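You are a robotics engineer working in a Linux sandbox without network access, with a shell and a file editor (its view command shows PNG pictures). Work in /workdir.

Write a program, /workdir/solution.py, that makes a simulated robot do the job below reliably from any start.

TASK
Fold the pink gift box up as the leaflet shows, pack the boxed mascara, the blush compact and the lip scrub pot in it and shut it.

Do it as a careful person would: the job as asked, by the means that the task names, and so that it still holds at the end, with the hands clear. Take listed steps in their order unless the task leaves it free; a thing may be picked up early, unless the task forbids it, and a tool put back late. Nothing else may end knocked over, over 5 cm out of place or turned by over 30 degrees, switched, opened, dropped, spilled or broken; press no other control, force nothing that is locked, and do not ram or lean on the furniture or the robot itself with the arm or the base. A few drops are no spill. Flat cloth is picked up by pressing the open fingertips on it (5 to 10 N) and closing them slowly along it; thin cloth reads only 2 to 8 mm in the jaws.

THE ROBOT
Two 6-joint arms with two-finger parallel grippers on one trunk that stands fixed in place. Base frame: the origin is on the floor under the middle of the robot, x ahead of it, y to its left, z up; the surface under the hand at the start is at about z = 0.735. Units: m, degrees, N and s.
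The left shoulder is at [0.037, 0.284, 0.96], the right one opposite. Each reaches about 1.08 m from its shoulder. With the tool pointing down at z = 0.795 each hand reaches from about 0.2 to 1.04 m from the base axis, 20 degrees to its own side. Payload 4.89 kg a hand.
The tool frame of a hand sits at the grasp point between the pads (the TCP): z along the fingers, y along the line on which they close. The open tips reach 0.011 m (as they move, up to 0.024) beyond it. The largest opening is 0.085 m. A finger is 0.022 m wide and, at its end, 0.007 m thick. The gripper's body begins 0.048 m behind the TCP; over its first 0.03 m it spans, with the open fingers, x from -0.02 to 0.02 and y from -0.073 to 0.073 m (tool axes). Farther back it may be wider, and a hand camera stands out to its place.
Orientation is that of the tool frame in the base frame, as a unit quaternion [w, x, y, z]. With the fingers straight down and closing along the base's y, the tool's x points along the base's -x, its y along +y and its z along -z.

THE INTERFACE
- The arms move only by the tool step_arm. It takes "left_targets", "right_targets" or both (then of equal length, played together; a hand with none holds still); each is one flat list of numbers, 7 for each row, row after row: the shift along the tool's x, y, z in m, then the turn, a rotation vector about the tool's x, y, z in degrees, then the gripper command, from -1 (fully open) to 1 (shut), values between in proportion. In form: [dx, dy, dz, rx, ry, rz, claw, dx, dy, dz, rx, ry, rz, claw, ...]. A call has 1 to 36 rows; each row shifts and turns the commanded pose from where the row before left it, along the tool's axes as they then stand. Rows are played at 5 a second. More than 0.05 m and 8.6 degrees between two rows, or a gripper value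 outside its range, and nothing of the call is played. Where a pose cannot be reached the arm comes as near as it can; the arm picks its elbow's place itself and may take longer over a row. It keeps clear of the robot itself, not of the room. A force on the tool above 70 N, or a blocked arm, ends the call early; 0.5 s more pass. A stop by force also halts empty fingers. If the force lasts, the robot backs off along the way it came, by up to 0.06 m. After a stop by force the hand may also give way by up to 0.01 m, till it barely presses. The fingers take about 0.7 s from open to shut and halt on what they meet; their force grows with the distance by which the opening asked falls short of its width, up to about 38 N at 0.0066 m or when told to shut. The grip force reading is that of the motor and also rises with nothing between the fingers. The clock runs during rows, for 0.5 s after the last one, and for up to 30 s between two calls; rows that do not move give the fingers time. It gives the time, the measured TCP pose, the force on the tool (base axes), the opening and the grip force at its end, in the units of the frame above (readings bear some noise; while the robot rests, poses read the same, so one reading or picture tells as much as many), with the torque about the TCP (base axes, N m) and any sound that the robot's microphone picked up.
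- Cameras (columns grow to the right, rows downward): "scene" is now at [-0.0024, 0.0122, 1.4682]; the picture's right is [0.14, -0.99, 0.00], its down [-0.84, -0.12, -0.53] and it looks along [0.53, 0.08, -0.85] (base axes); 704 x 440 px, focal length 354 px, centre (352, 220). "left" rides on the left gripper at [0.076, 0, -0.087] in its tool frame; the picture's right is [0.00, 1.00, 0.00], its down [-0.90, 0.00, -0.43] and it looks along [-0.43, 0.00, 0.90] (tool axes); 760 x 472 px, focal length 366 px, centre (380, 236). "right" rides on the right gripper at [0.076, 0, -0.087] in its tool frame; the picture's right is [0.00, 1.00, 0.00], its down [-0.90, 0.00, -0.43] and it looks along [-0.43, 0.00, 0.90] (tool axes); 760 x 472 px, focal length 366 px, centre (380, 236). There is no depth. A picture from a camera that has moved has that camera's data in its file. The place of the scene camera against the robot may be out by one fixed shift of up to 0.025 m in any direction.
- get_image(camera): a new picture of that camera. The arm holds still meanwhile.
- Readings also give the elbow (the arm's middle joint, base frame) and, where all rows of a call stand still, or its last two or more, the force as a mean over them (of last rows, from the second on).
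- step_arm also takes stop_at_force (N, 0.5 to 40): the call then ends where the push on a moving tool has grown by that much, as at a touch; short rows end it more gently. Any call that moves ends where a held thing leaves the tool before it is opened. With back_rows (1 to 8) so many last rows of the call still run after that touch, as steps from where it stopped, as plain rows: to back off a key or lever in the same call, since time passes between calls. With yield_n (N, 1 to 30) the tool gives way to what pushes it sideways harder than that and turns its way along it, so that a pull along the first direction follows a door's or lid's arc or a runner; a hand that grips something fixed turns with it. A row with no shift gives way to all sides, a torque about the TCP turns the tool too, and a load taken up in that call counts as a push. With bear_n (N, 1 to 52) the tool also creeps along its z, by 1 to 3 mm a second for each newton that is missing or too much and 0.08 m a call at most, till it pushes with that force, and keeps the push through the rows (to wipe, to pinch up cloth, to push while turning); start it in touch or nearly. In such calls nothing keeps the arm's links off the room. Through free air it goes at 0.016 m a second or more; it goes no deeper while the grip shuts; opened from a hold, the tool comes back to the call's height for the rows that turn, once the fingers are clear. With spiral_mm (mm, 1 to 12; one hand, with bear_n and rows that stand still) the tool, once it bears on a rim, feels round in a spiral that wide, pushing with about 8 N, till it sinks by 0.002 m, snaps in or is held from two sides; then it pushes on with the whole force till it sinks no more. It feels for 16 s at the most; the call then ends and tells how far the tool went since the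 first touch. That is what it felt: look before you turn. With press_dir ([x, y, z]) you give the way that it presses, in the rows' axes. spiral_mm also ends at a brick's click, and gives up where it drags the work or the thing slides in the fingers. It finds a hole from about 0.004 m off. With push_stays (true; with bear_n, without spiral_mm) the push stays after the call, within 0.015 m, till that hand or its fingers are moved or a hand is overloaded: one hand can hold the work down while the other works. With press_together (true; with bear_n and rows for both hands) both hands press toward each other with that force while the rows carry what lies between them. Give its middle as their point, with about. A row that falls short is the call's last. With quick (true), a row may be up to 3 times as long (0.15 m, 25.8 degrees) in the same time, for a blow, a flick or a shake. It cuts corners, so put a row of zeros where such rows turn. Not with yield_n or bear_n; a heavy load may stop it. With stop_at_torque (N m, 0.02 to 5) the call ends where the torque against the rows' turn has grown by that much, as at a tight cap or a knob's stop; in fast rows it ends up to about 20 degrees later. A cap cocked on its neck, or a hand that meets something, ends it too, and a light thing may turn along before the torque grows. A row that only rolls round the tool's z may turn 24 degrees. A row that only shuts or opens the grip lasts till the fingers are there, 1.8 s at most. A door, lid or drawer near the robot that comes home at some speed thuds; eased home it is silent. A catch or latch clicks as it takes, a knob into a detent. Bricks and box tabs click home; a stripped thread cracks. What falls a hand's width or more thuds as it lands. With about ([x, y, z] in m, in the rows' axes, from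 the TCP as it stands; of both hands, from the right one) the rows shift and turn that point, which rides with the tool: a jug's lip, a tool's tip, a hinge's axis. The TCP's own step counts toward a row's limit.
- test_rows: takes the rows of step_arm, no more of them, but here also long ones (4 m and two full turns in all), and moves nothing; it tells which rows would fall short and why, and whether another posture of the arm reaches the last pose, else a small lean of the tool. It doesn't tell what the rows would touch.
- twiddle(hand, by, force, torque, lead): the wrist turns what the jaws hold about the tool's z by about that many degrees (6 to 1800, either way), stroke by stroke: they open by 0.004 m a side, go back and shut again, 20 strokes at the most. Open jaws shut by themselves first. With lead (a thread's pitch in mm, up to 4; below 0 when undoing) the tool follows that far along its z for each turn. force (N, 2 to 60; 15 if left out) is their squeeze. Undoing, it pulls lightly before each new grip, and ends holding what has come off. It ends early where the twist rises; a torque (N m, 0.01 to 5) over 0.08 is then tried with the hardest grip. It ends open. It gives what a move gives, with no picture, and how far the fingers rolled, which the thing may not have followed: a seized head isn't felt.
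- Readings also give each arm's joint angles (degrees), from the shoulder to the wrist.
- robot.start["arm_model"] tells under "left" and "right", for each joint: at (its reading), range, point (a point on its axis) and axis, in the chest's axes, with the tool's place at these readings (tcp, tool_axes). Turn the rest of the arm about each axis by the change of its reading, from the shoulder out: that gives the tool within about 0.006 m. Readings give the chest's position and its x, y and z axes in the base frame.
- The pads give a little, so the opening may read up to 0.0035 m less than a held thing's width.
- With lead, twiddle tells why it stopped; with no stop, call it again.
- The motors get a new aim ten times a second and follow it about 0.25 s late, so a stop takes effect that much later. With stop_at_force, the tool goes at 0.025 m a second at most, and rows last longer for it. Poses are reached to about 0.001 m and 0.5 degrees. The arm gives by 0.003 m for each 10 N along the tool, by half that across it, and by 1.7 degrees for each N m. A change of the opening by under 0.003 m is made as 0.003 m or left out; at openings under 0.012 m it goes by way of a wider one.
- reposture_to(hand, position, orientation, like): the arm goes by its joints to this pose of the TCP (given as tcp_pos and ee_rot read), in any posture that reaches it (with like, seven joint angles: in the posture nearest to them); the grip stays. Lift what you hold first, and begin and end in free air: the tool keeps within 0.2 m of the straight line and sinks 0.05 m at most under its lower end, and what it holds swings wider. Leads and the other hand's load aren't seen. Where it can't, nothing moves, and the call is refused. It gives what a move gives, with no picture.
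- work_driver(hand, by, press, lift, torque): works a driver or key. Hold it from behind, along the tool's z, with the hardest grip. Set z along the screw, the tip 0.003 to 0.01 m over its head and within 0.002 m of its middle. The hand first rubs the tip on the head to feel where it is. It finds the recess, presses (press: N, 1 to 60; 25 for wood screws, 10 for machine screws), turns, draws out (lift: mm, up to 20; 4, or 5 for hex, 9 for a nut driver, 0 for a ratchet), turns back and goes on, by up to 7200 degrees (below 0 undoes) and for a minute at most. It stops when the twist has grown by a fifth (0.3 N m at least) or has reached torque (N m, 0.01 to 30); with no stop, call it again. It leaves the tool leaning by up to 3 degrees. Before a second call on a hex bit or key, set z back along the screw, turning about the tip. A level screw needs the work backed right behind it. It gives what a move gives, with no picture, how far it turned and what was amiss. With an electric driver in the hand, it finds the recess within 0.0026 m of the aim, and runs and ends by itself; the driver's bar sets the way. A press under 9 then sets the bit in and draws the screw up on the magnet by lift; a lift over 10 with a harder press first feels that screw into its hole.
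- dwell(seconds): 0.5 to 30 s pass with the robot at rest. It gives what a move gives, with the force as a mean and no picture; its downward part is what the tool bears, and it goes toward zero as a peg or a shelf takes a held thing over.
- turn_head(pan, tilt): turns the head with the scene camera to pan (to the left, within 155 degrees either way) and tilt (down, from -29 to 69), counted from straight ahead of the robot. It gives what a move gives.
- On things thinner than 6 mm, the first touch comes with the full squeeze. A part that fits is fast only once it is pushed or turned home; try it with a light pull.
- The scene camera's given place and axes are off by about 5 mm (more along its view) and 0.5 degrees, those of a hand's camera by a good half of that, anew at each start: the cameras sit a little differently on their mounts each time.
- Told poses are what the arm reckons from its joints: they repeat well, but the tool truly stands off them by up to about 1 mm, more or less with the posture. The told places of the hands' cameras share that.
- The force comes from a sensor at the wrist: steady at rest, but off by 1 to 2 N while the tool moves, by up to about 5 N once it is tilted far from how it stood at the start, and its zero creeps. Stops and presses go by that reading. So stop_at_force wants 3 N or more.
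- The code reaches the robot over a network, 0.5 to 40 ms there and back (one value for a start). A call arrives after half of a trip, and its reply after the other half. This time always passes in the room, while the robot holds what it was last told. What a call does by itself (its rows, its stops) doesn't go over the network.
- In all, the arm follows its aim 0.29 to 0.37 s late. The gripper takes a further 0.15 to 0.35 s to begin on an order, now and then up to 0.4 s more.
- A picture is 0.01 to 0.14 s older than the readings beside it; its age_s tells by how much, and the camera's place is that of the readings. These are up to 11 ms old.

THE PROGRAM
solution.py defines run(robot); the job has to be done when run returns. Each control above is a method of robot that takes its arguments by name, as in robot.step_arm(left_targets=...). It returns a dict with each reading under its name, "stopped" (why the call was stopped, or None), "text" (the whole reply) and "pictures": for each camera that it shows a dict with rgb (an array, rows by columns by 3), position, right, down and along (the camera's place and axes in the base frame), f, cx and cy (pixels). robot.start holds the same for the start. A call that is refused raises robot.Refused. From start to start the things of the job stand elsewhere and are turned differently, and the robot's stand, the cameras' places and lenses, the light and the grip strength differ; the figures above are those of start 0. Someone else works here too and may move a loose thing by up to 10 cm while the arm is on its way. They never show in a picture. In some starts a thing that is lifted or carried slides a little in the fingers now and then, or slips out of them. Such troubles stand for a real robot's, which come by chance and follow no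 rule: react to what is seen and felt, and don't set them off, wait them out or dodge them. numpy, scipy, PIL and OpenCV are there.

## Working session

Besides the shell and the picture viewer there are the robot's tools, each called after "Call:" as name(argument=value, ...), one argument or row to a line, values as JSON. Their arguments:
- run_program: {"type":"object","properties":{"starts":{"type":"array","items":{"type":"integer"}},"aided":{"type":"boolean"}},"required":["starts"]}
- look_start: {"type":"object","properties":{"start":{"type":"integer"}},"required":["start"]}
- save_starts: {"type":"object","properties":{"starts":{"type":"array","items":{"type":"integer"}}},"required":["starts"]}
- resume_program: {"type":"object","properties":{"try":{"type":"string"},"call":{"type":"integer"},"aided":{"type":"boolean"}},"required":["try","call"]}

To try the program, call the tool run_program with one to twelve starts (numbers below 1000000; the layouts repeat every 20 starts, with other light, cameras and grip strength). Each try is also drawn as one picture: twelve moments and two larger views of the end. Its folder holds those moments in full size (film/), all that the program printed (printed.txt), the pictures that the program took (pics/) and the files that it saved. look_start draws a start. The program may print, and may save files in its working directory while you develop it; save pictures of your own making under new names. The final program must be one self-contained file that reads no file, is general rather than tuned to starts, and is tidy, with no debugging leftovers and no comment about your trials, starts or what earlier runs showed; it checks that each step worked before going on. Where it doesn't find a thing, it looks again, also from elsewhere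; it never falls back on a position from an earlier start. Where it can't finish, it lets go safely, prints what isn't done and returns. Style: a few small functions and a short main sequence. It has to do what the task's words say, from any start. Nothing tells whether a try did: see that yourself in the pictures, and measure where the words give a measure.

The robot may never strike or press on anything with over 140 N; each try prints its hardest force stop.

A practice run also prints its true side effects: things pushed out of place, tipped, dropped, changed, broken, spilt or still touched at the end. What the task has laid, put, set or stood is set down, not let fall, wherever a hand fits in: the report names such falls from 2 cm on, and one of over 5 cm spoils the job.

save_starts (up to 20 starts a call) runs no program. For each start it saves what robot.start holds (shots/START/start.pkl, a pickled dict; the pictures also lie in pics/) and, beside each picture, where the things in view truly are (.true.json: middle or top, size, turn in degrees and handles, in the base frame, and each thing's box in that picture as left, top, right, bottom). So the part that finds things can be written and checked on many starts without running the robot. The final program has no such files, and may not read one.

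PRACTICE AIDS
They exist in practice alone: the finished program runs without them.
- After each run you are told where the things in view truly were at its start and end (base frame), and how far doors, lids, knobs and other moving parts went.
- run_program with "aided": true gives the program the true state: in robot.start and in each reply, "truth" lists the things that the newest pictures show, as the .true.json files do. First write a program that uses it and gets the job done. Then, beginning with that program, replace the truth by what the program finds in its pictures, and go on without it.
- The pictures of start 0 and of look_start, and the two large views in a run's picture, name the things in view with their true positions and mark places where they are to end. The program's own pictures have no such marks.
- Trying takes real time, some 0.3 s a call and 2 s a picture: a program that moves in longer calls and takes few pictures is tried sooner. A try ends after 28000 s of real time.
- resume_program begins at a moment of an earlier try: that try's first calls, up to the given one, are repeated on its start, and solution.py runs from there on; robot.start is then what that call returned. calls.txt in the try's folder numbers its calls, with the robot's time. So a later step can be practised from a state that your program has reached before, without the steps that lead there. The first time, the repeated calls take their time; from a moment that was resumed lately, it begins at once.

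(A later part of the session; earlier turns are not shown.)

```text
truly, at the start (base frame, m): pink gift box middle [0.463, 0.259, 0.736], turned 150.0 degrees; boxed mascara middle [0.401, -0.282, 0.749], turned 169.0 degrees; pink gift box inside top [0.462, 0.258, 0.738], turned 150.0 degrees; blush compact middle [0.433, -0.212, 0.748], turned 152.0 degrees; lip scrub pot middle [0.428, -0.134, 0.749], turned 173.0 degrees; gift box leaflet middle [0.726, 0.099, 0.868], turned -91.0 degrees; pink gift box left side middle [0.557, 0.206, 0.736], turned to -0.0 degrees (shut 90.0, open 0.0); pink gift box left front ear middle [0.603, 0.286, 0.736], turned to -0.0 degrees (shut 90.0, open 0.0); pink gift box left back ear middle [0.512, 0.127, 0.736], turned to 0.0 degrees (shut 90.0, open 0.0); pink gift box front wall middle [0.508, 0.339, 0.736], turned to -0.0 degrees (shut 90.0, open 0.0); pink gift box wall top middle [0.521, 0.363, 0.736], turned to -0.0 degrees (shut 90.0, open 0.0); spares tray middle [0.422, -0.207, 0.743], turned 164.0 degrees; pink gift box back wall middle [0.418, 0.18, 0.736], turned to -0.0 degrees (shut 90.0, open 0.0); pink gift box inner wall middle [0.535, 0.387, 0.736], turned to -0.0 degrees (shut 90.0, open 0.0); pink gift box left lid wing middle [0.459, 0.054, 0.736], turned to 0.0 degrees (shut 90.0, open 0.0); pink gift box lid middle [0.375, 0.105, 0.736], turned to -0.0 degrees (shut 90.0, open 0.0)
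truly, at the end (base frame, m): pink gift box middle [0.462, 0.226, 0.736], turned 0.0 degrees; pink gift box inside top [0.462, 0.228, 0.738], turned 0.0 degrees; pink gift box lid middle [0.461, 0.233, 0.785], turned to 92.7 degrees (shut 90.0, open 0.0); pink gift box back wall middle [0.461, 0.294, 0.761], turned to 87.4 degrees (shut 90.0, open 0.0); pink gift box wall top middle [0.462, 0.162, 0.785], turned to 93.8 degrees (shut 90.0, open 0.0); pink gift box right back ear middle [0.518, 0.29, 0.761], turned to 89.4 degrees (shut 90.0, open 0.0); pink gift box right lid wing middle [0.54, 0.231, 0.767], turned to 93.3 degrees (shut 90.0, open 0.0); pink gift box right side middle [0.546, 0.227, 0.761], turned to 90.0 degrees (shut 90.0, open 0.0); pink gift box left back ear middle [0.405, 0.289, 0.761], turned to 89.4 degrees (shut 90.0, open 0.0); pink gift box lid flap middle [0.462, 0.171, 0.765], turned to 86.9 degrees (shut 90.0, open 0.0); pink gift box left lid wing middle [0.383, 0.23, 0.767], turned to 93.9 degrees (shut 90.0, open 0.0); pink gift box inner wall middle [0.462, 0.166, 0.761], turned to 85.4 degrees (shut 90.0, open 0.0); pink gift box front wall middle [0.462, 0.159, 0.761], turned to 89.4 degrees (shut 90.0, open 0.0); pink gift box right front ear middle [0.517, 0.163, 0.761], turned to 89.6 degrees (shut 90.0, open 0.0); pink gift box left side middle [0.378, 0.225, 0.761], turned to 89.9 degrees (shut 90.0, open 0.0); pink gift box left front ear middle [0.407, 0.162, 0.761], turned to 89.6 degrees (shut 90.0, open 0.0)
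truly, parts that move: pink gift box left side turns from 90 (shut) to 0 (open) degrees: -0 at the start, -0 to 160.2 on the way, 89.9 at the end; pink gift box left front ear turns from 90 (shut) to 0 (open) degrees: -0 at the start, -76.5 to 152.9 on the way, 89.6 at the end; pink gift box left back ear turns from 90 (shut) to 0 (open) degrees: 0 at the start, -76.4 to 152.3 on the way, 89.4 at the end; pink gift box front wall turns from 90 (shut) to 0 (open) degrees: -0 at the start, -0 to 90.6 on the way, 89.4 at the end; pink gift box wall top turns from 90 (shut) to 0 (open) degrees: -0 at the start, -0 to 97.2 on the way, 93.8 at the end; pink gift box back wall turns from 90 (shut) to 0 (open) degrees: -0 at the start, -0 to 90.5 on the way, 87.4 at the end; pink gift box inner wall turns from 90 (shut) to 0 (open) degrees: -0 at the start, -0 to 110.1 on the way, 85.4 at the end; pink gift box left lid wing turns from 90 (shut) to 0 (open) degrees: 0 at the start, 0 to 159.3 on the way, 93.9 at the end

start 413: the program ran to its end; ended at 1096 s after 604 calls; force stops 0; side effects: none; picture: runs/095_start413/film.png
truly, at the start (base frame, m): pink gift box middle [0.483, 0.084, 0.736], turned -1.0 degrees; boxed mascara middle [0.41, -0.311, 0.749], turned -160.0 degrees; pink gift box inside top [0.483, 0.085, 0.738], turned -1.0 degrees; blush compact middle [0.402, -0.235, 0.748], turned -177.0 degrees; lip scrub pot middle [0.358, -0.17, 0.749], turned -156.0 degrees; gift box leaflet middle [0.754, 0.061, 0.868], turned -85.0 degrees; pink gift box right back ear middle [0.593, 0.172, 0.736], turned to 0.0 degrees (shut 90.0, open 0.0); pink gift box right lid wing middle [0.585, 0.262, 0.736], turned to 0.0 degrees (shut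 90.0, open 0.0); pink gift box right side middle [0.591, 0.081, 0.736], turned to -0.0 degrees (shut 90.0, open 0.0); pink gift box back wall middle [0.485, 0.175, 0.736], turned to -0.0 degrees (shut 90.0, open 0.0); pink gift box lid middle [0.487, 0.261, 0.736], turned to -0.0 degrees (shut 90.0, open 0.0); pink gift box right front ear middle [0.589, -0.011, 0.736], turned to -0.0 degrees (shut 90.0, open 0.0); pink gift box lid flap middle [0.489, 0.342, 0.736], turned to 0.0 degrees (shut 90.0, open 0.0); pink gift box front wall middle [0.481, -0.008, 0.736], turned to -0.0 degrees (shut 90.0, open 0.0); pink gift box left lid wing middle [0.389, 0.266, 0.736], turned to 0.0 degrees (shut 90.0, open 0.0); pink gift box left back ear middle [0.376, 0.177, 0.736], turned to 0.0 degrees (shut 90.0, open 0.0)
truly, at the end (base frame, m): pink gift box middle [0.487, 0.105, 0.736], turned -1.0 degrees; pink gift box inside top [0.487, 0.106, 0.738], turned -1.0 degrees; pink gift box lid middle [0.487, 0.112, 0.785], turned to 93.2 degrees (shut 90.0, open 0.0); pink gift box wall top middle [0.487, 0.041, 0.786], turned to 89.1 degrees (shut 90.0, open 0.0); pink gift box back wall middle [0.488, 0.172, 0.761], turned to 87.5 degrees (shut 90.0, open 0.0); pink gift box right back ear middle [0.544, 0.167, 0.76], turned to 90.8 degrees (shut 90.0, open 0.0); pink gift box right lid wing middle [0.566, 0.108, 0.766], turned to 93.1 degrees (shut 90.0, open 0.0); pink gift box right side middle [0.571, 0.104, 0.761], turned to 91.5 degrees (shut 90.0, open 0.0); pink gift box left back ear middle [0.432, 0.169, 0.761], turned to 90.1 degrees (shut 90.0, open 0.0); pink gift box lid flap middle [0.487, 0.05, 0.764], turned to 86.5 degrees (shut 90.0, open 0.0); pink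 gift box left lid wing middle [0.409, 0.11, 0.766], turned to 93.5 degrees (shut 90.0, open 0.0); pink gift box inner wall middle [0.487, 0.045, 0.761], turned to 90.1 degrees (shut 90.0, open 0.0); pink gift box front wall middle [0.486, 0.038, 0.761], turned to 89.4 degrees (shut 90.0, open 0.0); pink gift box left side middle [0.403, 0.106, 0.761], turned to 90.0 degrees (shut 90.0, open 0.0); pink gift box right front ear middle [0.541, 0.041, 0.76], turned to 89.6 degrees (shut 90.0, open 0.0); pink gift box left front ear middle [0.432, 0.042, 0.761], turned to 89.6 degrees (shut 90.0, open 0.0)
truly, parts that move: pink gift box right back ear turns from 90 (shut) to 0 (open) degrees: 0 at the start, -76.7 to 155 on the way, 90.8 at the end; pink gift box right lid wing turns from 90 (shut) to 0 (open) degrees: 0 at the start, 0 to 157.1 on the way, 93.1 at the end; pink gift box right side turns from 90 (shut) to 0 (open) degrees: -0 at the start, -0 to 160.3 on the way, 91.5 at the end; pink gift box back wall turns from 90 (shut) to 0 (open) degrees: -0 at the start, -0 to 90.5 on the way, 87.5 at the end; pink gift box lid turns from 90 (shut) to 0 (open) degrees: -0 at the start, -1.4 to 93.2 on the way, 93.2 at the end; pink gift box right front ear turns from 90 (shut) to 0 (open) degrees: -0 at the start, -76.8 to 151.9 on the way, 89.6 at the end; pink gift box lid flap turns from 90 (shut) to 0 (open) degrees: 0 at the start, -1.8 to 132.7 on the way, 86.5 at the end; pink gift box front wall turns from 90 (shut) to 0 (open) degrees: -0 at the start, -0 to 90.6 on the way, 89.4 at the end

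start 404: the program ran to its end; ended at 1071 s after 611 calls; force stops 0; side effects: none; picture: runs/095_start404/film.png
truly, at the start (base frame, m): pink gift box middle [0.496, 0.27, 0.736], turned 0.0 degrees; boxed mascara middle [0.467, -0.092, 0.749], turned -24.0 degrees; pink gift box inside top [0.496, 0.272, 0.738], turned 0.0 degrees; blush compact middle [0.42, -0.153, 0.748], turned -41.0 degrees; lip scrub pot middle [0.407, -0.231, 0.749], turned -20.0 degrees; pink gift box right back ear middle [0.604, 0.361, 0.736], turned to 0.0 degrees (shut 90.0, open 0.0); gift box leaflet middle [0.785, 0.156, 0.868], turned -84.0 degrees; pink gift box right side middle [0.604, 0.27, 0.736], turned to -0.0 degrees (shut 90.0, open 0.0); pink gift box right lid wing middle [0.594, 0.45, 0.736], turned to 0.0 degrees (shut 90.0, open 0.0); pink gift box back wall middle [0.496, 0.361, 0.736], turned to -0.0 degrees (shut 90.0, open 0.0); pink gift box right front ear middle [0.604, 0.178, 0.736], turned to -0.0 degrees (shut 90.0, open 0.0); pink gift box lid middle [0.496, 0.447, 0.736], turned to -0.0 degrees (shut 90.0, open 0.0); pink gift box front wall middle [0.496, 0.179, 0.736], turned to -0.0 degrees (shut 90.0, open 0.0); spares tray middle [0.43, -0.161, 0.743], turned -29.0 degrees; pink gift box lid flap middle [0.496, 0.529, 0.736], turned to 0.0 degrees (shut 90.0, open 0.0); pink gift box wall top middle [0.496, 0.151, 0.736], turned to -0.0 degrees (shut 90.0, open 0.0)
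truly, at the end (base frame, m): pink gift box middle [0.491, 0.203, 0.736], turned -1.0 degrees; pink gift box inside top [0.491, 0.205, 0.738], turned -1.0 degrees; pink gift box lid middle [0.491, 0.211, 0.785], turned to 92.8 degrees (shut 90.0, open 0.0); pink gift box back wall middle [0.492, 0.271, 0.761], turned to 87.4 degrees (shut 90.0, open 0.0); pink gift box wall top middle [0.49, 0.14, 0.785], turned to 93.8 degrees (shut 90.0, open 0.0); pink gift box right back ear middle [0.548, 0.266, 0.761], turned to 89.6 degrees (shut 90.0, open 0.0); pink gift box right lid wing middle [0.57, 0.207, 0.767], turned to 90.7 degrees (shut 90.0, open 0.0); pink gift box right side middle [0.575, 0.202, 0.761], turned to 90.6 degrees (shut 90.0, open 0.0); pink gift box left back ear middle [0.436, 0.268, 0.76], turned to 89.5 degrees (shut 90.0, open 0.0); pink gift box lid flap middle [0.49, 0.148, 0.765], turned to 86.8 degrees (shut 90.0, open 0.0); pink gift box left lid wing middle [0.413, 0.209, 0.767], turned to 93.9 degrees (shut 90.0, open 0.0); pink gift box inner wall middle [0.49, 0.144, 0.761], turned to 85.3 degrees (shut 90.0, open 0.0); pink gift box front wall middle [0.49, 0.137, 0.761], turned to 89.4 degrees (shut 90.0, open 0.0); pink gift box right front ear middle [0.545, 0.139, 0.761], turned to 89.6 degrees (shut 90.0, open 0.0); pink gift box left side middle [0.407, 0.204, 0.761], turned to 91.5 degrees (shut 90.0, open 0.0); pink gift box left front ear middle [0.436, 0.141, 0.76], turned to 89.6 degrees (shut 90.0, open 0.0)
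truly, parts that move: pink gift box right back ear turns from 90 (shut) to 0 (open) degrees: 0 at the start, -76.8 to 153.1 on the way, 89.6 at the end; pink gift box right side turns from 90 (shut) to 0 (open) degrees: -0 at the start, -0 to 160.3 on the way, 90.6 at the end; pink gift box right lid wing turns from 90 (shut) to 0 (open) degrees: 0 at the start, 0 to 153 on the way, 90.7 at the end; pink gift box back wall turns from 90 (shut) to 0 (open) degrees: -0 at the start, -0 to 90.5 on the way, 87.4 at the end; pink gift box right front ear turns from 90 (shut) to 0 (open) degrees: -0 at the start, -76.9 to 154.7 on the way, 89.6 at the end; pink gift box lid turns from 90 (shut) to 0 (open) degrees: -0 at the start, -0.8 to 93.9 on the way, 92.8 at the end; pink gift box front wall turns from 90 (shut) to 0 (open) degrees: -0 at the start, -0 to 90.6 on the way, 89.4 at the end; pink gift box lid flap turns from 90 (shut) to 0 (open) degrees: 0 at the start, -2 to 132.4 on the way, 86.8 at the end

start 408: the program ran to its end; ended at 1096 s after 604 calls; force stops 0; side effects: none; picture: runs/095_start408/film.png
truly, at the start (base frame, m): pink gift box middle [0.478, 0.229, 0.736], turned -29.0 degrees; boxed mascara middle [0.546, -0.075, 0.749], turned 17.0 degrees; pink gift box inside top [0.478, 0.23, 0.738], turned -29.0 degrees; blush compact middle [0.549, -0.152, 0.748], turned 0.0 degrees; lip scrub pot middle [0.59, -0.219, 0.749], turned 21.0 degrees; gift box leaflet middle [0.8, 0.155, 0.868], turned -90.0 degrees; pink gift box right back ear middle [0.616, 0.256, 0.736], turned to 0.0 degrees (shut 90.0, open 0.0); pink gift box right lid wing middle [0.65, 0.34, 0.736], turned to 0.0 degrees (shut 90.0, open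 0.0); pink gift box right side middle [0.573, 0.177, 0.736], turned to -0.0 degrees (shut 90.0, open 0.0); pink gift box back wall middle [0.521, 0.309, 0.736], turned to -0.0 degrees (shut 90.0, open 0.0); pink gift box lid middle [0.563, 0.384, 0.736], turned to -0.0 degrees (shut 90.0, open 0.0); pink gift box right front ear middle [0.528, 0.096, 0.736], turned to -0.0 degrees (shut 90.0, open 0.0); spares tray middle [0.561, -0.151, 0.743], turned 12.0 degrees; pink gift box lid flap middle [0.602, 0.456, 0.736], turned to 0.0 degrees (shut 90.0, open 0.0); pink gift box front wall middle [0.434, 0.149, 0.736], turned to -0.0 degrees (shut 90.0, open 0.0); pink gift box left back ear middle [0.426, 0.36, 0.736], turned to 0.0 degrees (shut 90.0, open 0.0)
truly, at the end (base frame, m): pink gift box middle [0.483, 0.222, 0.736], turned -2.0 degrees; boxed mascara middle [0.483, 0.258, 0.748], turned 0.0 degrees; pink gift box inside top [0.483, 0.223, 0.738], turned -2.0 degrees; pink gift box lid middle [0.483, 0.229, 0.784], turned to 93.8 degrees (shut 90.0, open 0.0); pink gift box back wall middle [0.485, 0.289, 0.761], turned to 87.5 degrees (shut 90.0, open 0.0); pink gift box wall top middle [0.481, 0.158, 0.785], turned to 90.9 degrees (shut 90.0, open 0.0); pink gift box right back ear middle [0.541, 0.283, 0.76], turned to 89.6 degrees (shut 90.0, open 0.0); pink gift box right lid wing middle [0.561, 0.223, 0.766], turned to 93.1 degrees (shut 90.0, open 0.0); pink gift box right side middle [0.566, 0.219, 0.761], turned to 91.5 degrees (shut 90.0, open 0.0); pink gift box left back ear middle [0.429, 0.287, 0.761], turned to 89.4 degrees (shut 90.0, open 0.0); pink gift box lid flap middle [0.481, 0.166, 0.763], turned to 85.9 degrees (shut 90.0, open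 0.0); pink gift box left lid wing middle [0.405, 0.229, 0.766], turned to 93.4 degrees (shut 90.0, open 0.0); pink gift box inner wall middle [0.481, 0.162, 0.761], turned to 88.3 degrees (shut 90.0, open 0.0); pink gift box front wall middle [0.48, 0.155, 0.761], turned to 89.4 degrees (shut 90.0, open 0.0); pink gift box right front ear middle [0.535, 0.156, 0.76], turned to 89.6 degrees (shut 90.0, open 0.0); pink gift box left side middle [0.399, 0.225, 0.761], turned to 90.0 degrees (shut 90.0, open 0.0)
truly, parts that move: pink gift box right back ear turns from 90 (shut) to 0 (open) degrees: 0 at the start, -76.3 to 152.9 on the way, 89.6 at the end; pink gift box right lid wing turns from 90 (shut) to 0 (open) degrees: 0 at the start, 0 to 157 on the way, 93.1 at the end; pink gift box right side turns from 90 (shut) to 0 (open) degrees: -0 at the start, -0 to 160.2 on the way, 91.5 at the end; pink gift box back wall turns from 90 (shut) to 0 (open) degrees: -0 at the start, -0 to 90.5 on the way, 87.5 at the end; pink gift box lid turns from 90 (shut) to 0 (open) degrees: -0 at the start, -0.8 to 93.8 on the way, 93.8 at the end; pink gift box right front ear turns from 90 (shut) to 0 (open) degrees: -0 at the start, -76.4 to 151.3 on the way, 89.6 at the end; pink gift box lid flap turns from 90 (shut) to 0 (open) degrees: 0 at the start, -1.8 to 131.1 on the way, 85.9 at the end; pink gift box front wall turns from 90 (shut) to 0 (open) degrees: -0 at the start, -0 to 90.6 on the way, 89.4 at the end
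packing the blush compact: stopped in row 16 (right hand): the held thing left the tool; the commanded pose is now the measured one
```

```bash
cd /workdir
for s in 407 414 408; do echo $s; cat runs/095_start$s/printed.txt | cut -c1-150; done; cat mont.py strip.py; ls runs/095_start407/pics | grep png | tail -45 | tr '\n' ' '; grep -n "" runs/095_start407/calls.txt | sed -n '520,600p' | cut -d: -f2 | sed 's/ s step_arm//' | tr '\n' ';'
```

```text
407
packing the blush compact: stopped in row 15 (right hand): the held thing left the tool; the commanded pose is now the measured one
packing the blush compact: the blush compact is not between the fingers
packing the blush compact: the blush compact is not between the fingers
packing the blush compact: the blush compact is not between the fingers
packing the lip scrub pot: the lip scrub pot is not between the fingers
packing the blush compact: the blush compact is not between the fingers
packing the blush compact: the blush compact is not between the fingers
packing the blush compact: the blush compact is not between the fingers
packing the blush compact: the blush compact is not between the fingers
Stopped: packing the blush compact did not work. Not done: packing, shutting the lid.
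414
packing the blush compact: stopped in row 17 (right hand): the held thing left the tool; the commanded pose is now the measured one
packing the blush compact: the blush compact is not between the fingers
408
packing the blush compact: stopped in row 16 (right hand): the held thing left the tool; the commanded pose is now the measured one
import sys, glob, os
from PIL import Image, ImageDraw
run, back, out = sys.argv[1], int(sys.argv[2]), sys.argv[3]
dirs = sorted(glob.glob(f'runs/{run}_start*'))
W,H=456,283
M = Image.new('RGB',(W*3,H*((len(dirs)+2)//3)))
for i,d in enumerate(dirs):
    ps = sorted(glob.glob(d+'/pics/*.png'), key=lambda p:int(os.path.basename(p).split('_')[0]))
    im = Image.open(ps[-back]).convert('RGB').resize((W,H))
    ImageDraw.Draw(im).text((4,4), d.split('start')[1]+' '+os.path.basename(ps[-back]), fill=(255,255,0))
    M.paste(im,((i%3)*W,(i//3)*H))
M.save(out)
import sys, glob, os
from PIL import Image, ImageDraw
d, n, out = sys.argv[1], int(sys.argv[2]), sys.argv[3]
ps = sorted(glob.glob(d+'/pics/*.png'), key=lambda p:int(os.path.basename(p).split('_')[0]))
skip = int(sys.argv[4]) if len(sys.argv)>4 else 0
ps = ps[len(ps)-n-skip:len(ps)-skip]
W,H=380,236
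M = Image.new('RGB',(W*4,H*((len(ps)+3)//4)))
for i,p in enumerate(ps):
    im = Image.open(p).convert('RGB').resize((W,H))
    ImageDraw.Draw(im).text((4,4), os.path.basename(p), fill=(255,255,0))
    M.paste(im,((i%4)*W,(i//4)*H))
M.save(out)
436_left.png 451_left.png 458_left.png 464_left.png 481_left.png 492_left.png 500_right.png 527_right.png 534_right.png 548_right.png 551_right.png 562_right.png 565_right.png 585_right.png 591_right.png 605_right.png 608_right.png 619_right.png 626_left.png 632_left.png 651_right.png 654_right.png 657_right.png 674_right.png 677_right.png 680_right.png 693_right.png 697_right.png 710_right.png 713_right.png 726_right.png 729_right.png 743_right.png 746_right.png 759_right.png 762_right.png 779_right.png 782_right.png 785_right.png 798_right.png 801_right.png 815_right.png 818_right.png 831_right.png 834_right.png 520 814.5;521 816.0;522 817.8;523 821.0;524 822.2;525 823.5;526 824.7;527 825.9;528 827.0;529 829.1;530 829.9;531 830.9 s dwell;532 830.9 s get_image;533 831.4 s test_rows;534 832.8;535 834.6;536 835.5;537 836.5 s dwell;538 836.5 s get_image;539 837.0 s test_rows;540 839.5;541 842.2;542 843.8;543 845.0;544 846.5;545 847.9;546 849.3;547 850.8;548 852.4;549 854.5;550 856.3;551 857.3 s dwell;552 857.3 s get_image;553 859.8;554 860.9 s dwell;555 860.9 s get_image;556 861.6 s test_rows;557 865.4;558 870.0;559 872.7;560 881.2 s dwell;561 884.4;562 885.4;563 887.1;564 888.1 s dwell;565 888.1 s get_image;566 890.9;567 892.1;568 893.6;569 896.6;570 897.4;571 898.5 s dwell;572 898.5 s get_image;573 898.9 s test_rows;574 901.0;575 902.8;576 903.7;577 904.7 s dwell;578 904.7 s get_image;579 905.4 s test_rows;580 908.0;581 910.3;582 914.3;583 917.9 s dwell;584 921.1;585 923.7;586 927.6;587 935.0;588 940.5 s dwell;589 945.5;590 946.6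;591 948.4;592 949.6;593 951.0;594 954.2;595 955.2 s dwell;596 955.2 s get_image;597 957.3;598 958.3 s dwell;599 958.3 s get_image;600 961.6;
```

```bash
cd /workdir && ls && cmp solution.py final_095.py && wc -l solution.py && python mont.py 095 3 v/p.png && python mont.py 095 1 v/e.png
```

```text
__pycache__
bfs.py
build.py
dev.py
e1.py
e10.py
e11.py
e12.py
e13.py
e2.py
e3.py
e4.py
e5.py
e6.py
e7.py
e8.py
e9.py
ed.py
exp.py
exp_scramble.py
expbase.py
felt.py
final_068.py
final_082.py
final_095.py
fw.py
fw2.py
ghost.py
grip.pkl
gripview.py
gsum.py
layouts.py
lg.py
lib.py
lid2.py
lidchk.py
m082_end.png
m082_packed.png
mkstate.py
mont.py
mos.py
off.py
ops.py
pics
plat.png
pr.py
reachmap.py
real_layouts.pkl
rect.py
reg.py
runs
s204.png
s206.png
shots
show.py
solution.py
src
src_bak10
src_bak11
src_bak6
src_bak7
src_bak8
src_bak9
start0
strip.py
t.py
t2.py
t5.py
t6.py
t7.py
t8.pkl
t8.py
v
vis.py
x_once.py
x_slide.py
1313 solution.py
```

```bash
cd /workdir && cat src/e_steps.py
```

```text
# ---------------------------------------------------------------- folding

ON_BASE, ON_BASE_ASIDE = Stop(vec(0, 0.02, CARD), FROM_BACK), Stop(vec(0, 0.048, CARD), attitude(180, (90, 35)))
ON_LID, ON_LID_ASIDE = Stop(vec(0, 0.2, CARD), FROM_BACK), Stop(vec(0, 0.2, CARD), attitude(180, (90, 25), (0, 8)))
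ON_LID_FROM_FRONT = Stop(vec(0, 0.165, CARD), FROM_FRONT)
ON_WALL = Stop(vec(0, -0.066, 0.053), attitude(-90, (-90, 12)))

SEE_BASE, SEE_LID = Stop(vec(0, -0.09, 0.14), FROM_FRONT), Stop(vec(0, 0.07, 0.14), FROM_FRONT)
SEE_FRONT, SEE_FLAP = Stop(vec(0.01, -0.11, 0.16), UPRIGHT), Stop(vec(0.02, 0.3, 0.16), attitude(180, (90, 20)))
SEE_BOX = Stop(vec(0.02, 0.04, 0.22), UPRIGHT)


def pry(hand, box, hinge, out, length, axes, force):
    """Push on the edge of a flat panel and lift it by friction; tell how much further out it was felt than seen."""
    edge = hinge + out * (length + 0.0115)
    hand.move(box, Stop(edge + 0.1 * Z, axes), Stop(edge + 0.008 * Z))
    if not hand.move(box, Stop(edge - 0.003 * Z), step=0.0007, stop_at_force=3):
        raise Trouble("the table was not felt beside the card")
    hand.shift(box, -0.004 * out - 0.0003 * Z, step=0.001)

    def on_edge():
        return np.linalg.norm(hand.where(box) - hinge - 0.0065 * out) > length - 0.008
    for _ in range(3):
        hand.press(box, -out, force, np.zeros((3, 3)))
        if hand.force(box) @ out > 0.65 * force or not on_edge():
            break
    error = (hand.where(box) - hinge) @ out - length - 0.0046 + 0.00012 * force
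    for angle in range(0, 48, 12):
        if on_edge():
            arc = [length * swing(out, Z, angle + 3 * k) for k in range(5)]
            hand.press(box, -swing(out, Z, angle + 4), force, np.diff(arc, axis=0))
    hand.back_off(box, 0.025 * out, 0.006)
    hand.rise()
    return np.clip(error, -0.003, 0.003)


Fold = namedtuple("Fold", "approach lift deep push back")


def over_fold_path(part, axes, aside, radius, end, force=0):
    """The fingertip's way from under a raised edge to a deep fold, the push that it gives there and its way out."""
    scale, floor = part.length / 0.0495, girth(axes, Z) + 0.001

    def at(out, up, share=1):
        return Stop(part.hinge + part.out * out + Z * (floor + up) + aside * share, axes)

    def on(angle):
        c, s = cos_sin(angle)
        return at(radius * c + 0.0015 * s + 0.0065, radius * s - 0.0015 * c + 0.0005)
    approach = [at(part.length + 0.02, 0.09, 0), at(part.length + 0.02, 0.03, 0), at(part.length + 0.016, 0, 0)]
    lift = [at(0.0125 + out * scale, up * scale, share) for out, up, share in
            ((0.043, 0.001, 0), (0.036, 0.012, 0), (0.025, 0.025, 0.5), (0.008, 0.03, 1), (0, 0.03, 1))]
    back = [on(angle) for angle in (end - 25, 105, 85, 70)] + [at(0.03, 0.04)]
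    return Fold(approach, lift + [on(110), on(125)], [on(angle) for angle in np.linspace(125, end, 4)], force * swing(part.out, Z, 235), back)


def over_fold(hand, box, path):
    """Fold a panel far beyond upright and hold it there, so that it springs back to stand."""
    hand.move(box, *path.approach, step=0.02)
    hand.move(box, *path.lift, step=0.005)
    hand.move(box, *path.deep, step=0.002)
    force = np.linalg.norm(path.push)
    if force:
        hand.press(box, path.push / force, force)
    hand.wait(8)
    hand.move(box, *path.back, step=0.006)
    hand.rise()


def lift_edge(job, holder, grip, see, name, axes, path=()):
    """Pry a flat panel up far enough for a fingertip to get under its edge; a leaning finger and each new try push harder."""
    box, worker, part = job.box, job.other(holder), PANELS[name]
    hinge, length = (vec(0, -0.119, 0), 0.052) if name == "inner wall" else (part.hinge, part.length)
    beside = Stop(hinge + part.out * (length + 0.015), axes)
    path, forces = [see, above(beside), beside, *path], iter(range(13 if axes is UPRIGHT else 19, 30, 3))

    def attempt():
        job.secure(holder, grip, path)
        job.edge_error = pry(worker, box, hinge, part.out, length, axes, next(forces))
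        box.expect({"wall top": 12, name: 14} if name == "inner wall" else {name: 25})
        job.look(worker, see, name)
        return box.angles[name] + box.angles[part.parent] > 15
    job.repeat(f"lifting the {name}", attempt)


def stand_up(job, holder, grip, see, name, path, expected, least):
    """Over-fold a lifted panel until it stands at no less than the least angle."""
    box, worker = job.box, job.other(holder)

    def attempt():
        if box.angles[name] < 12:
            lift_edge(job, holder, grip, see, name, path.approach[0].axes)
        job.secure(holder, grip, [see, *path.approach, *path.deep])
        over_fold(worker, box, path)
        box.expect(expected)
        job.look(worker, see, name)
        return box.angles[name] > least
    job.repeat(f"folding the {name}", attempt)


def fold_sides(job):
    for side in ("left", "right"):
        name = f"{side} side"
        path = over_fold_path(PANELS[name], FROM_FRONT, -0.03 * Y, 0.03, 165, 22)
        expected = {name: 89, f"{side} front ear": -22, f"{side} back ear": -22}
        stand_up(job, job.left, ON_BASE, SEE_BASE, name, path, expected, 83)


def ear_stop(sx, sy, angle, gap=0.0, up=0.0):
    """The fingertip low behind an ear that stands at an angle."""
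    c, s = cos_sin(angle)
    along, normal = vec(-sx * s, sy * c, 0), vec(sx * c, sy * s, 0)
    heading, lean = (180, 25) if sy < 0 else (270 - sx * (90 - max(angle, 0)), 9 * max(s, 0))
    axes = attitude(heading, (90 * sy, lean), (0, sx * min(0, 14 * c)))
    height = 0.007 + up + girth(axes, Z) + np.interp(angle, [0, 45, 90, 150], [0, 0.003, 0.002, 0])
    return Stop(vec(sx * 0.084, sy * 0.0633, height) + 0.044 * along + normal * (0.0015 + girth(axes, normal) + gap), axes)


def fold_ear(job, sx, sy):
    box, hand, name = job.box, job.right, f"{'left' if sx < 0 else 'right'} {'front' if sy < 0 else 'back'} ear"
    grip, force, see = (ON_BASE, 35, SEE_BASE) if sy < 0 else (ON_LID_ASIDE, 25, Stop(vec(0, 0, 0.14), FROM_FRONT))
    approach = [ear_stop(sx, sy, -42, 0.008, 0.08), ear_stop(sx, sy, -42, 0.008)]
    sweep = [ear_stop(sx, sy, angle) for angle in np.linspace(-28, 154, 17)]
    back = [ear_stop(sx, sy, angle) for angle in (134, 114, 94, 74)] + [ear_stop(sx, sy, 74, 0.004, 0.07)]

    def attempt():
        job.secure(job.left, grip, [see, *approach, *sweep[::2], *back[::2]], force)
        hand.move(box, *approach, step=0.025)
        hand.move(box, *sweep, step=0.008)
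        hand.wait(7)
        hand.move(box, *back, step=0.015)
        box.expect({name: 88})
        job.look(hand, see, name)
        return box.angles[name] > 75
    job.repeat(f"folding the {name}", attempt)


def fold_ears(job):
    for sx, sy in ((1, -1), (-1, -1), (-1, 1), (1, 1)):
        fold_ear(job, sx, sy)


def square_side(job, sx):
    """Push a side upright, as the front wall only rolls over ears that stand square."""
    axes = attitude(180, (-90, 20))
    outside_wall = Stop(vec(sx * 0.112, -0.02, 0.036), axes)
    job.secure(job.left, ON_BASE_ASIDE, [SEE_FRONT, outside_wall])
    job.right.move(job.box, above(outside_wall), outside_wall, step=0.025)
    job.right.move(job.box, Stop(vec(sx * 0.0955, -0.02, 0.036)), step=0.003)
    job.right.move(job.box, outside_wall, step=0.004)
    job.right.rise()


def wall_stops(*keys):
    return [Stop(vec(0, y, z), attitude(180, (-90, lean)), opening) for y, z, lean, opening in keys]


# The ways that raise the front wall (from flat, or after it sprang back), roll it over the ears and squeeze it.
RAISE = wall_stops((-0.19, 0.035, 20, 0), (-0.188, 0.0035, 20, 0), (-0.174, 0.0035, 20, 0), (-0.1645, 0.019, 20, 0),
                   (-0.151, 0.038, 20, 0), (-0.13, 0.062, 25, 0), (-0.101, 0.079, 30, 0.01), (-0.0723, 0.0735, 35, 0.03))
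STRADDLE = wall_stops((-0.1, 0.053, 35, 0.07), (-0.04, 0.058, 35, 0.07))
ROLL = wall_stops((-0.053, 0.0576, 35, 0.04), (-0.0493, 0.041, 28, 0.044), (-0.049, 0.0326, 20, 0.042), (-0.051, 0.0245, 12, 0.037))
SQUEEZE = wall_stops((-0.0535, 0.017, 8, 0.031), (-0.056, 0.011, 3, 0.025), (-0.059, 0.0135, 3, 0.004), (-0.061, 0.015, 5, 0),
                     (-0.0625, 0.016, 5, 0), (-0.0625, 0.016, 5, 0), (-0.062, 0.014, 0, 0), (-0.062, 0.014, 0, 0.0075))
# A wall that sprang back has too weak a fold at its top: the hand leans along it, so that its palm bears on that top.
LEAN = [Stop(vec(x, -0.062, z), attitude(180, (0, lean)), opening) for x, z, lean, opening in
        ((0, 0.02, 0, 0.013), (-0.03, 0.025, 25, 0.013), (-0.06, 0.029, 50, 0.013), (-0.06, 0.027, 50, 0.007), (-0.06, 0.026, 50, 0.007))]


def follow_wall(hand, frame, stops):
    """Follow a way along the front wall unless it jams, then push the inner wall down until its tabs click."""
    hand.move(frame, above(stops[0]), stops[0], step=0.02)
    for stop in stops[1:]:
        for _ in range(3):
            with suppress(Slipped):
                hand.move(frame, stop, step=0.004, turn=2)
                break
        if np.linalg.norm(hand.force(frame)) > 28:
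            raise Trouble("the front wall jams")
    for force in (15, 25, 35, 45):
        if "click" not in hand.heard and hand.where(frame)[2] > 0.007:
            with suppress(Slipped):
                hand.press(frame, -Z, force, stay=False)


def see_wall(job):
    """See whether the rolled front wall stands or has sprung back."""
    box = job.box
    box.expect({"front wall": 89, "wall top": 78, "inner wall": 101})
    job.look(job.right, SEE_FRONT, "front wall")
    if box.angles["front wall"] < 70:
        box.expect({"wall top": 52, "inner wall": 60})


def roll_wall(job, outward):
    """Roll the front wall over the ears, that far outward of where it is seen, and tell whether both tabs have clicked."""
    box, hand = job.box, job.right
    for sx, name in ((1, "right side"), (-1, "left side")):
        if box.angles[name] < 87:
            square_side(job, sx)
    if box.angles["wall top"] + box.angles["inner wall"] < 15:
        lift_edge(job, job.left, ON_BASE_ASIDE, SEE_FRONT, "inner wall", UPRIGHT, RAISE)
        outward = job.edge_error
    wall = box.angles["front wall"]
    way = RAISE + ROLL + SQUEEZE if wall < 30 else STRADDLE + ROLL + SQUEEZE + LEAN if wall < 70 else SQUEEZE
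    job.secure(job.left, ON_BASE_ASIDE, [SEE_FRONT, *way])
    try:
        follow_wall(hand, Frame(*box.world(-outward * Y)[:2], box.pose[2]), way)
    finally:
        hand.let_go(0.035)
        see_wall(job)
    if box.angles["front wall"] >= 70:
        job.hold(hand, Stop(vec(0, -0.061, 0.053), UPRIGHT), 5)
        hand.press(box, -Z, 25, np.zeros((10, 3)))
        hand.rise()
        see_wall(job)
    return hand.heard.count("click") > 1


def fold_front_wall(job):
    job.right.heard, offsets = "", cycle((0.0005, 0.002, 0.0035))
    job.repeat("locking the front wall", lambda: roll_wall(job, next(offsets)), 9)
    square = ("front wall", "wall top", "inner wall", "left side", "right side", "left front ear", "right front ear")
    job.box.expect(dict.fromkeys(square, 90.0), loose=False)


def flap_grip(wall, flap, opening=0.0, along=0.026):
    """The fingers on the flap's faces, with the back wall and flap at the given angles."""
    tip = vec(0, 0.0666, CARD / 2) + 0.1724 * swing(Y, Z, wall) + along * swing(Y, Z, wall + flap)
    return Stop(tip, attitude(180, (-90, wall + flap - 90)), opening)


def pinch(hand, box, grip):
    hand.move(box, grip._replace(opening=0.015), grip, grip, grip, grip)
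    if not hand.holds_card():
        hand.move(box, grip._replace(opening=0.03))
        raise Trouble("the flap is not between the fingers")


def fold_back_wall(job):
    """Raise the back wall by the flap, then lay the lid down again to fold its wings and flap on the table."""
    box, hand = job.box, job.left
    lift_edge(job, job.right, ON_LID_FROM_FRONT, SEE_FLAP, "flap", UPRIGHT)
    approach = [Stop(vec(0, y, z), attitude(180, (90, 55)), 0.03) for y, z in ((0.285, 0.1), (0.285, 0.021), (0.258, 0.021))]
    up = [flap_grip(*angles) for angles in ((20, 25), (33, 20), (45, 15), (58, 10), (70, 5), (84, 3), (97, 0))]
    down = [flap_grip(*angles) for angles in ((80, 5), (65, 10), (50, 15), (35, 20), (20, 30), (10, 35), (0, 40))]

    def attempt():
        job.secure(job.right, ON_WALL, [SEE_FLAP, *approach, *up], 25)
        hand.move(box, *approach, step=0.012)
        pinch(hand, box, flap_grip(1, 34))
        hand.move(box, *up, step=0.012)
        hand.wait(2)
        raised = hand.holds_card()
        hand.move(box, *down, step=0.012)
        hand.wait(3)
        box.expect({"back wall": 5, "lid": 0, "flap": 18})
        job.right.rise()
        job.hold(job.right, ON_LID_FROM_FRONT, 35)
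        hand.move(box, *[flap_grip(0, 45, 0.02)] * 3, flap_grip(0, 45, 0.02, 0.06), step=0.012)
        hand.rise()
        return raised
    job.repeat("raising the back wall", attempt)


def fold_lid_parts(job):
    path = over_fold_path(PANELS["flap"], UPRIGHT, 0 * X, 0.026, 138)
    stand_up(job, job.right, ON_LID_FROM_FRONT, SEE_FLAP, "flap", path, {"flap": 79}, 70)
    job.right.rise()
    job.right.move(job.box, SEE_LID)
    for name in ("left wing", "right wing"):
        path = over_fold_path(PANELS[name], FROM_FRONT, -0.01 * Y, 0.026, 163)
        stand_up(job, job.left, ON_LID, SEE_LID, name, path, {name: 94}, 88)


def lid_stop(wall, lid, lean, along=0.1, gap=0.0):
    """The fingertip on the lid's outer face, with the back wall and lid at the given angles."""
    axes, normal = attitude(180, (90, lean)), swing(Y, Z, wall + lid - 90)
    on_lid = vec(0, 0.0666, CARD / 2) + 0.049 * swing(Y, Z, wall) + along * swing(Y, Z, wall + lid)
    return Stop(on_lid + normal * (CARD / 2 + girth(axes, normal) + gap), axes)


LID_UP = [lid_stop(*key) for key in ((20, 0, 50, 0.108), (35, 0, 50, 0.108), (60, 0, 40, 0.105), (90, 0, 35, 0.105), (90, 10, 35))]
LID_OVER = [lid_stop(90, 25, 35), lid_stop(90, 40, 40)]
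LID_IN = [lid_stop(90, lid, 40) for lid in np.linspace(41, 81, 60)]


def stand_back_wall(job):
    """Lift the lid by its flap, get a fingertip under it and push the back wall up."""
    box, hand = job.box, job.left
    under = [Stop(vec(0, y, z), attitude(180, (90, lean))) for y, z, lean in ((0.27, 0.13, 20), (0.27, 0.05, 50), (0.25, 0.012, 50), (0.225, 0.012, 50))]
    lifts = [flap_grip(wall, flap, 0, 0.018) for wall, flap in ((10, 85), (20, 85), (30, 85), (42, 85))]

    def attempt():
        job.secure(job.right, ON_WALL, [SEE_FLAP, *lifts, *under, *LID_UP, *LID_OVER, LID_IN[-1]], 25)
        hand.move(box, flap_grip(0, 88, 0.03, 0.08), flap_grip(0, 88, 0.03, 0.018), step=0.02)
        pinch(hand, box, flap_grip(0, 88, 0, 0.018))
        hand.move(box, *lifts, step=0.008)
        hand.wait(3)
        hand.move(box, *[flap_grip(wall, 90, 0, 0.018) for wall in (30, 22, 14)], step=0.008)
        hand.move(box, *[flap_grip(14, 90, 0.02, 0.018)] * 3, flap_grip(14, 90, 0.02, 0.06), step=0.01)
        hand.move(box, *under, step=0.015)
        hand.move(box, *LID_UP, step=0.008)
        hand.wait(5)
        hand.move(box, *[lid_stop(wall, 0, 45, 0.105) for wall in (80, 65, 50, 40)], Stop(vec(0, 0.27, 0.1)), step=0.012)
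        job.park(hand)
        job.right.rise(0.2)
        box.expect({"back wall": 45, "lid": 1})
        job.look(job.right, SEE_BOX, "back wall")
        return box.angles["back wall"] > 35
    job.repeat("standing the back wall", attempt)


# ---------------------------------------------------------------- packing

def spot_items(job, view):
    """The places of the items that the view shows; none can lie on the leaflet or where another is."""
    allowed, places = outside(job.around.leaflet.local(PLAN), LEAFLET + (0.005, 0.06)) > 0, {}
    for item in ITEMS:
        place = find_item(item, view, allowed)
        if place:
            places[item.name] = place
            allowed &= outside(place.local(PLAN), item.half, item.corner) > 0.005
    return places


def locate(job, item):
    """Look for an item where it was last, then over the tray, the box and the table round them."""
    hand, tray, box = job.right, job.around.tray, job.box
    spots = [job.places[item.name].origin, tray.origin, box.origin, (tray.origin + box.origin) / 2, tray.origin - 0.15 * Y]
    for spot, height in zip(spots, (0.2, 0.26, 0.26, 0.26, 0.26)):
        with suppress(OutOfReach):
            hand.move(ROOM, Stop(vec(np.clip(spot[0] + 0.02, 0.37, 0.45 if height > 0.22 else 0.7), spot[1], height), UPRIGHT))
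        seen = spot_items(job, hand.view())
        job.places.update(seen)
        if item.name in seen:
            return seen[item.name]
    raise Trouble(f"the {item.name} was not found")


def is_packed(box, item, place, slack):
    """Whether the item lies in the box, within slack of its goal and out of the way of the wings and flap."""
    ends = box.local(place.world(vec((1, 1, 0), (1, -1, 0), (-1, 1, 0), (-1, -1, 0)) * (*(item.half - item.corner), 0)))
    inside = np.all(outside(ends - 0.005 * Y, vec(0.071, 0.055)) < -item.corner)
    return inside and np.linalg.norm(box.local(place.origin)[:2] - item.goal) < slack


def grasps(job, item, place):
    """Ways to take the item, best first: its frame, turned as the fingers meet it, and their stop in that frame."""
    pads = vec(*[(x, side * (item.half[1] + y), 0) for x in (-0.011, 0, 0.011) for y in (0.008, 0.016) for side in (-1, 1)])

    def cost(way):
        yaw, along, height, lean = way
        tips = Frame(*place.pose[:2], yaw).world(pads + along * X)
        gaps = [outside(job.places[other.name].local(tips), other.half, other.corner) for other in ITEMS if other is not item]
        gaps.append(abs(outside(job.box.local(tips), vec(0.084, 0.063))) - 0.01)
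        if height < RIM:
            gaps.append(abs(outside(job.around.tray.local(tips), TRAY)) - 0.002)
        return 20000 * max(0, 0.008 - np.min(gaps)) + abs(wrap(yaw - 200)) + 10 * abs(lean) + 2000 * abs(along) + 60 * (height > RIM)
    yaws = range(0, 360, 15) if item.corner else (place.pose[2], place.pose[2] + 180)
    alongs = [0] if item.corner else np.linspace(-0.04, 0.04, 9)
    for yaw, along, height, lean in sorted(product(yaws, alongs, (0.011, RIM + 0.0015), (0, 12, -12, 22, -22)), key=cost):
        axes = attitude(0, (0, lean))
        yield Frame(*place.pose[:2], yaw), Stop(vec(along, 0, height + girth(axes, Z) / 2), axes, 2 * item.half[1] + 0.014)


def set_down(hand, height, opening):
    """Lower what the fingers still hold until it touches, then let go."""
    with suppress(Trouble):
        if hand.read("grasp_force") > 3:
            hand.shift(ROOM, (TABLE + height - hand.tip[2]) * Z, step=0.001, stop_at_force=3)
    hand.let_go(opening)
    hand.rise(0.15)


def carry(job, item, place):
    """Take the item with a light grip and set it down on the floor of the box."""
    hand, goal = job.right, Frame(*job.box.world((*item.goal, 0))[:2], job.box.pose[2] + item.heading)
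    width = 2 * item.half[1]
    for frame, grip in grasps(job, item, place):
        if all(in_reach(end, {hand: [above(grip), grip, above(grip)]}) for end in (frame, goal)):
            break
    else:
        raise Trouble(f"the {item.name} is out of reach")
    hand.move(frame, above(grip), above(grip, 0.04))
    if hand.move(frame, grip, step=0.004, stop_at_force=4):
        raise Trouble(f"the fingers met something over the {item.name}")
    try:
        for short in (0.003, 0.006):
            hand.grip(width - short)
            if hand.read("grasp_force") > 10:
                break
        else:
            raise Trouble(f"the {item.name} is not between the fingers")
        grip = grip._replace(opening=hand.opening)
        hand.move(frame, above(grip, 0.085), step=0.015)
        hand.move(goal, above(grip, 0.085), step=0.02)
        hand.move(goal, above(grip, 0.032), step=0.012)
        job.places[item.name] = goal
    finally:
        set_down(hand, grip.tip[2] - 0.005, width + 0.007)


def pack_item(job, item, slack):
    def attempt():
        job.look(job.right, SEE_BOX)
        place = locate(job, item)
        if not is_packed(job.box, item, place, slack):
            carry(job, item, place)
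            place = locate(job, item)
        return is_packed(job.box, item, place, slack)
    job.repeat(f"packing the {item.name}", attempt)


def pack(job):
    """Pack the items in their order; one that is hemmed in gets a second turn once the others are out of its way."""
    left_over = []
    for item in ITEMS:
        try:
            pack_item(job, item, 0.012)
        except Trouble:
            left_over.append(item)
    for item in left_over:
        pack_item(job, item, np.inf)


# ---------------------------------------------------------------- shutting

def tuck_flap(job):
    """Bring the lid over while the right finger holds the box and guides the flap in; it rocks so that the flap can't stick."""
    box, left, right = job.box, job.left, job.right
    job.look(right, above(ON_WALL, 0.13))
    job.hold(right, ON_WALL, 25)
    left.move(box, Stop(vec(0, 0.27, 0.22), LID_UP[1].axes))
    left.move(box, Stop(vec(0, 0.27, 0.1)), lid_stop(35, 0, 50, 0.108), step=0.02)
    rocking = [Stop(box.local(right.tip), rotation(Y, 12 * cos_sin(24 * row)[1]) @ ON_WALL.axes) for row in range(1, 31)]
    if left.move(box, *LID_UP[2:], *LID_OVER, step=0.005, stop_at_force=14) or any(
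            move_together(box, {left: half, right: rocking}, stop_at_force=20) for half in (LID_IN[:30], LID_IN[30:])):
        left.move(box, *LID_OVER[::-1], *LID_UP[:0:-1], Stop(vec(0, 0.27, 0.1)), step=0.015)
        raise Trouble("the flap does not go in")


def close_lid(job):
    """Tuck the flap in, press the lid home against the right finger and see whether it stays down."""
    box, left, right = job.box, job.left, job.right
    tuck_flap(job)
    right.back_off(box, 0.009 * Z, 0.003)
    backstop = attitude(-90, (-90, 25))
    right.move(box, Stop(vec(0, -0.088, 0.06), backstop), Stop(vec(0, -0.088, 0.035)), Stop(vec(0, -0.079, 0.035)), step=0.01)
    left.press(box, -Z, 8, np.zeros((14, 3)))
    left.press(box, -Z, 8, [-0.001 * Y] * 12)
    left.wait(8)
    left.back_off(box, 0.012 * Z, 0.001)
    right.shift(box, vec(0, -0.03, 0.03))
    left.shift(box, vec(0, 0.04, 0.06), step=0.01)
    job.park(left)
    box.expect({"back wall": 88, "lid": 90, "flap": 88, "left wing": 95, "right wing": 95})
    right.rise(0.2)
    job.look(right, SEE_BOX, "back wall", "lid")
    return box.angles["back wall"] + box.angles["lid"] > 170


def shut(job):
    job.repeat("shutting the lid", lambda: close_lid(job), 2)


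STEPS = (("finding the box", survey), ("turning the blank", turn_blank), ("the sides", fold_sides), ("the ears", fold_ears),
         ("the front wall", fold_front_wall), ("the back wall", fold_back_wall), ("the wings and flap", fold_lid_parts),
         ("standing the lid up", stand_back_wall), ("packing", pack), ("shutting the lid", shut))


def run(robot):
    job = Job(robot)
    for number, (_, step) in enumerate(STEPS):
        try:
            step(job)
        except (Trouble, robot.Refused) as trouble:
            print(f"Stopped: {trouble}. Not done: {', '.join(name for name, _ in STEPS[number:])}.")
            job.back_away()
            return
```

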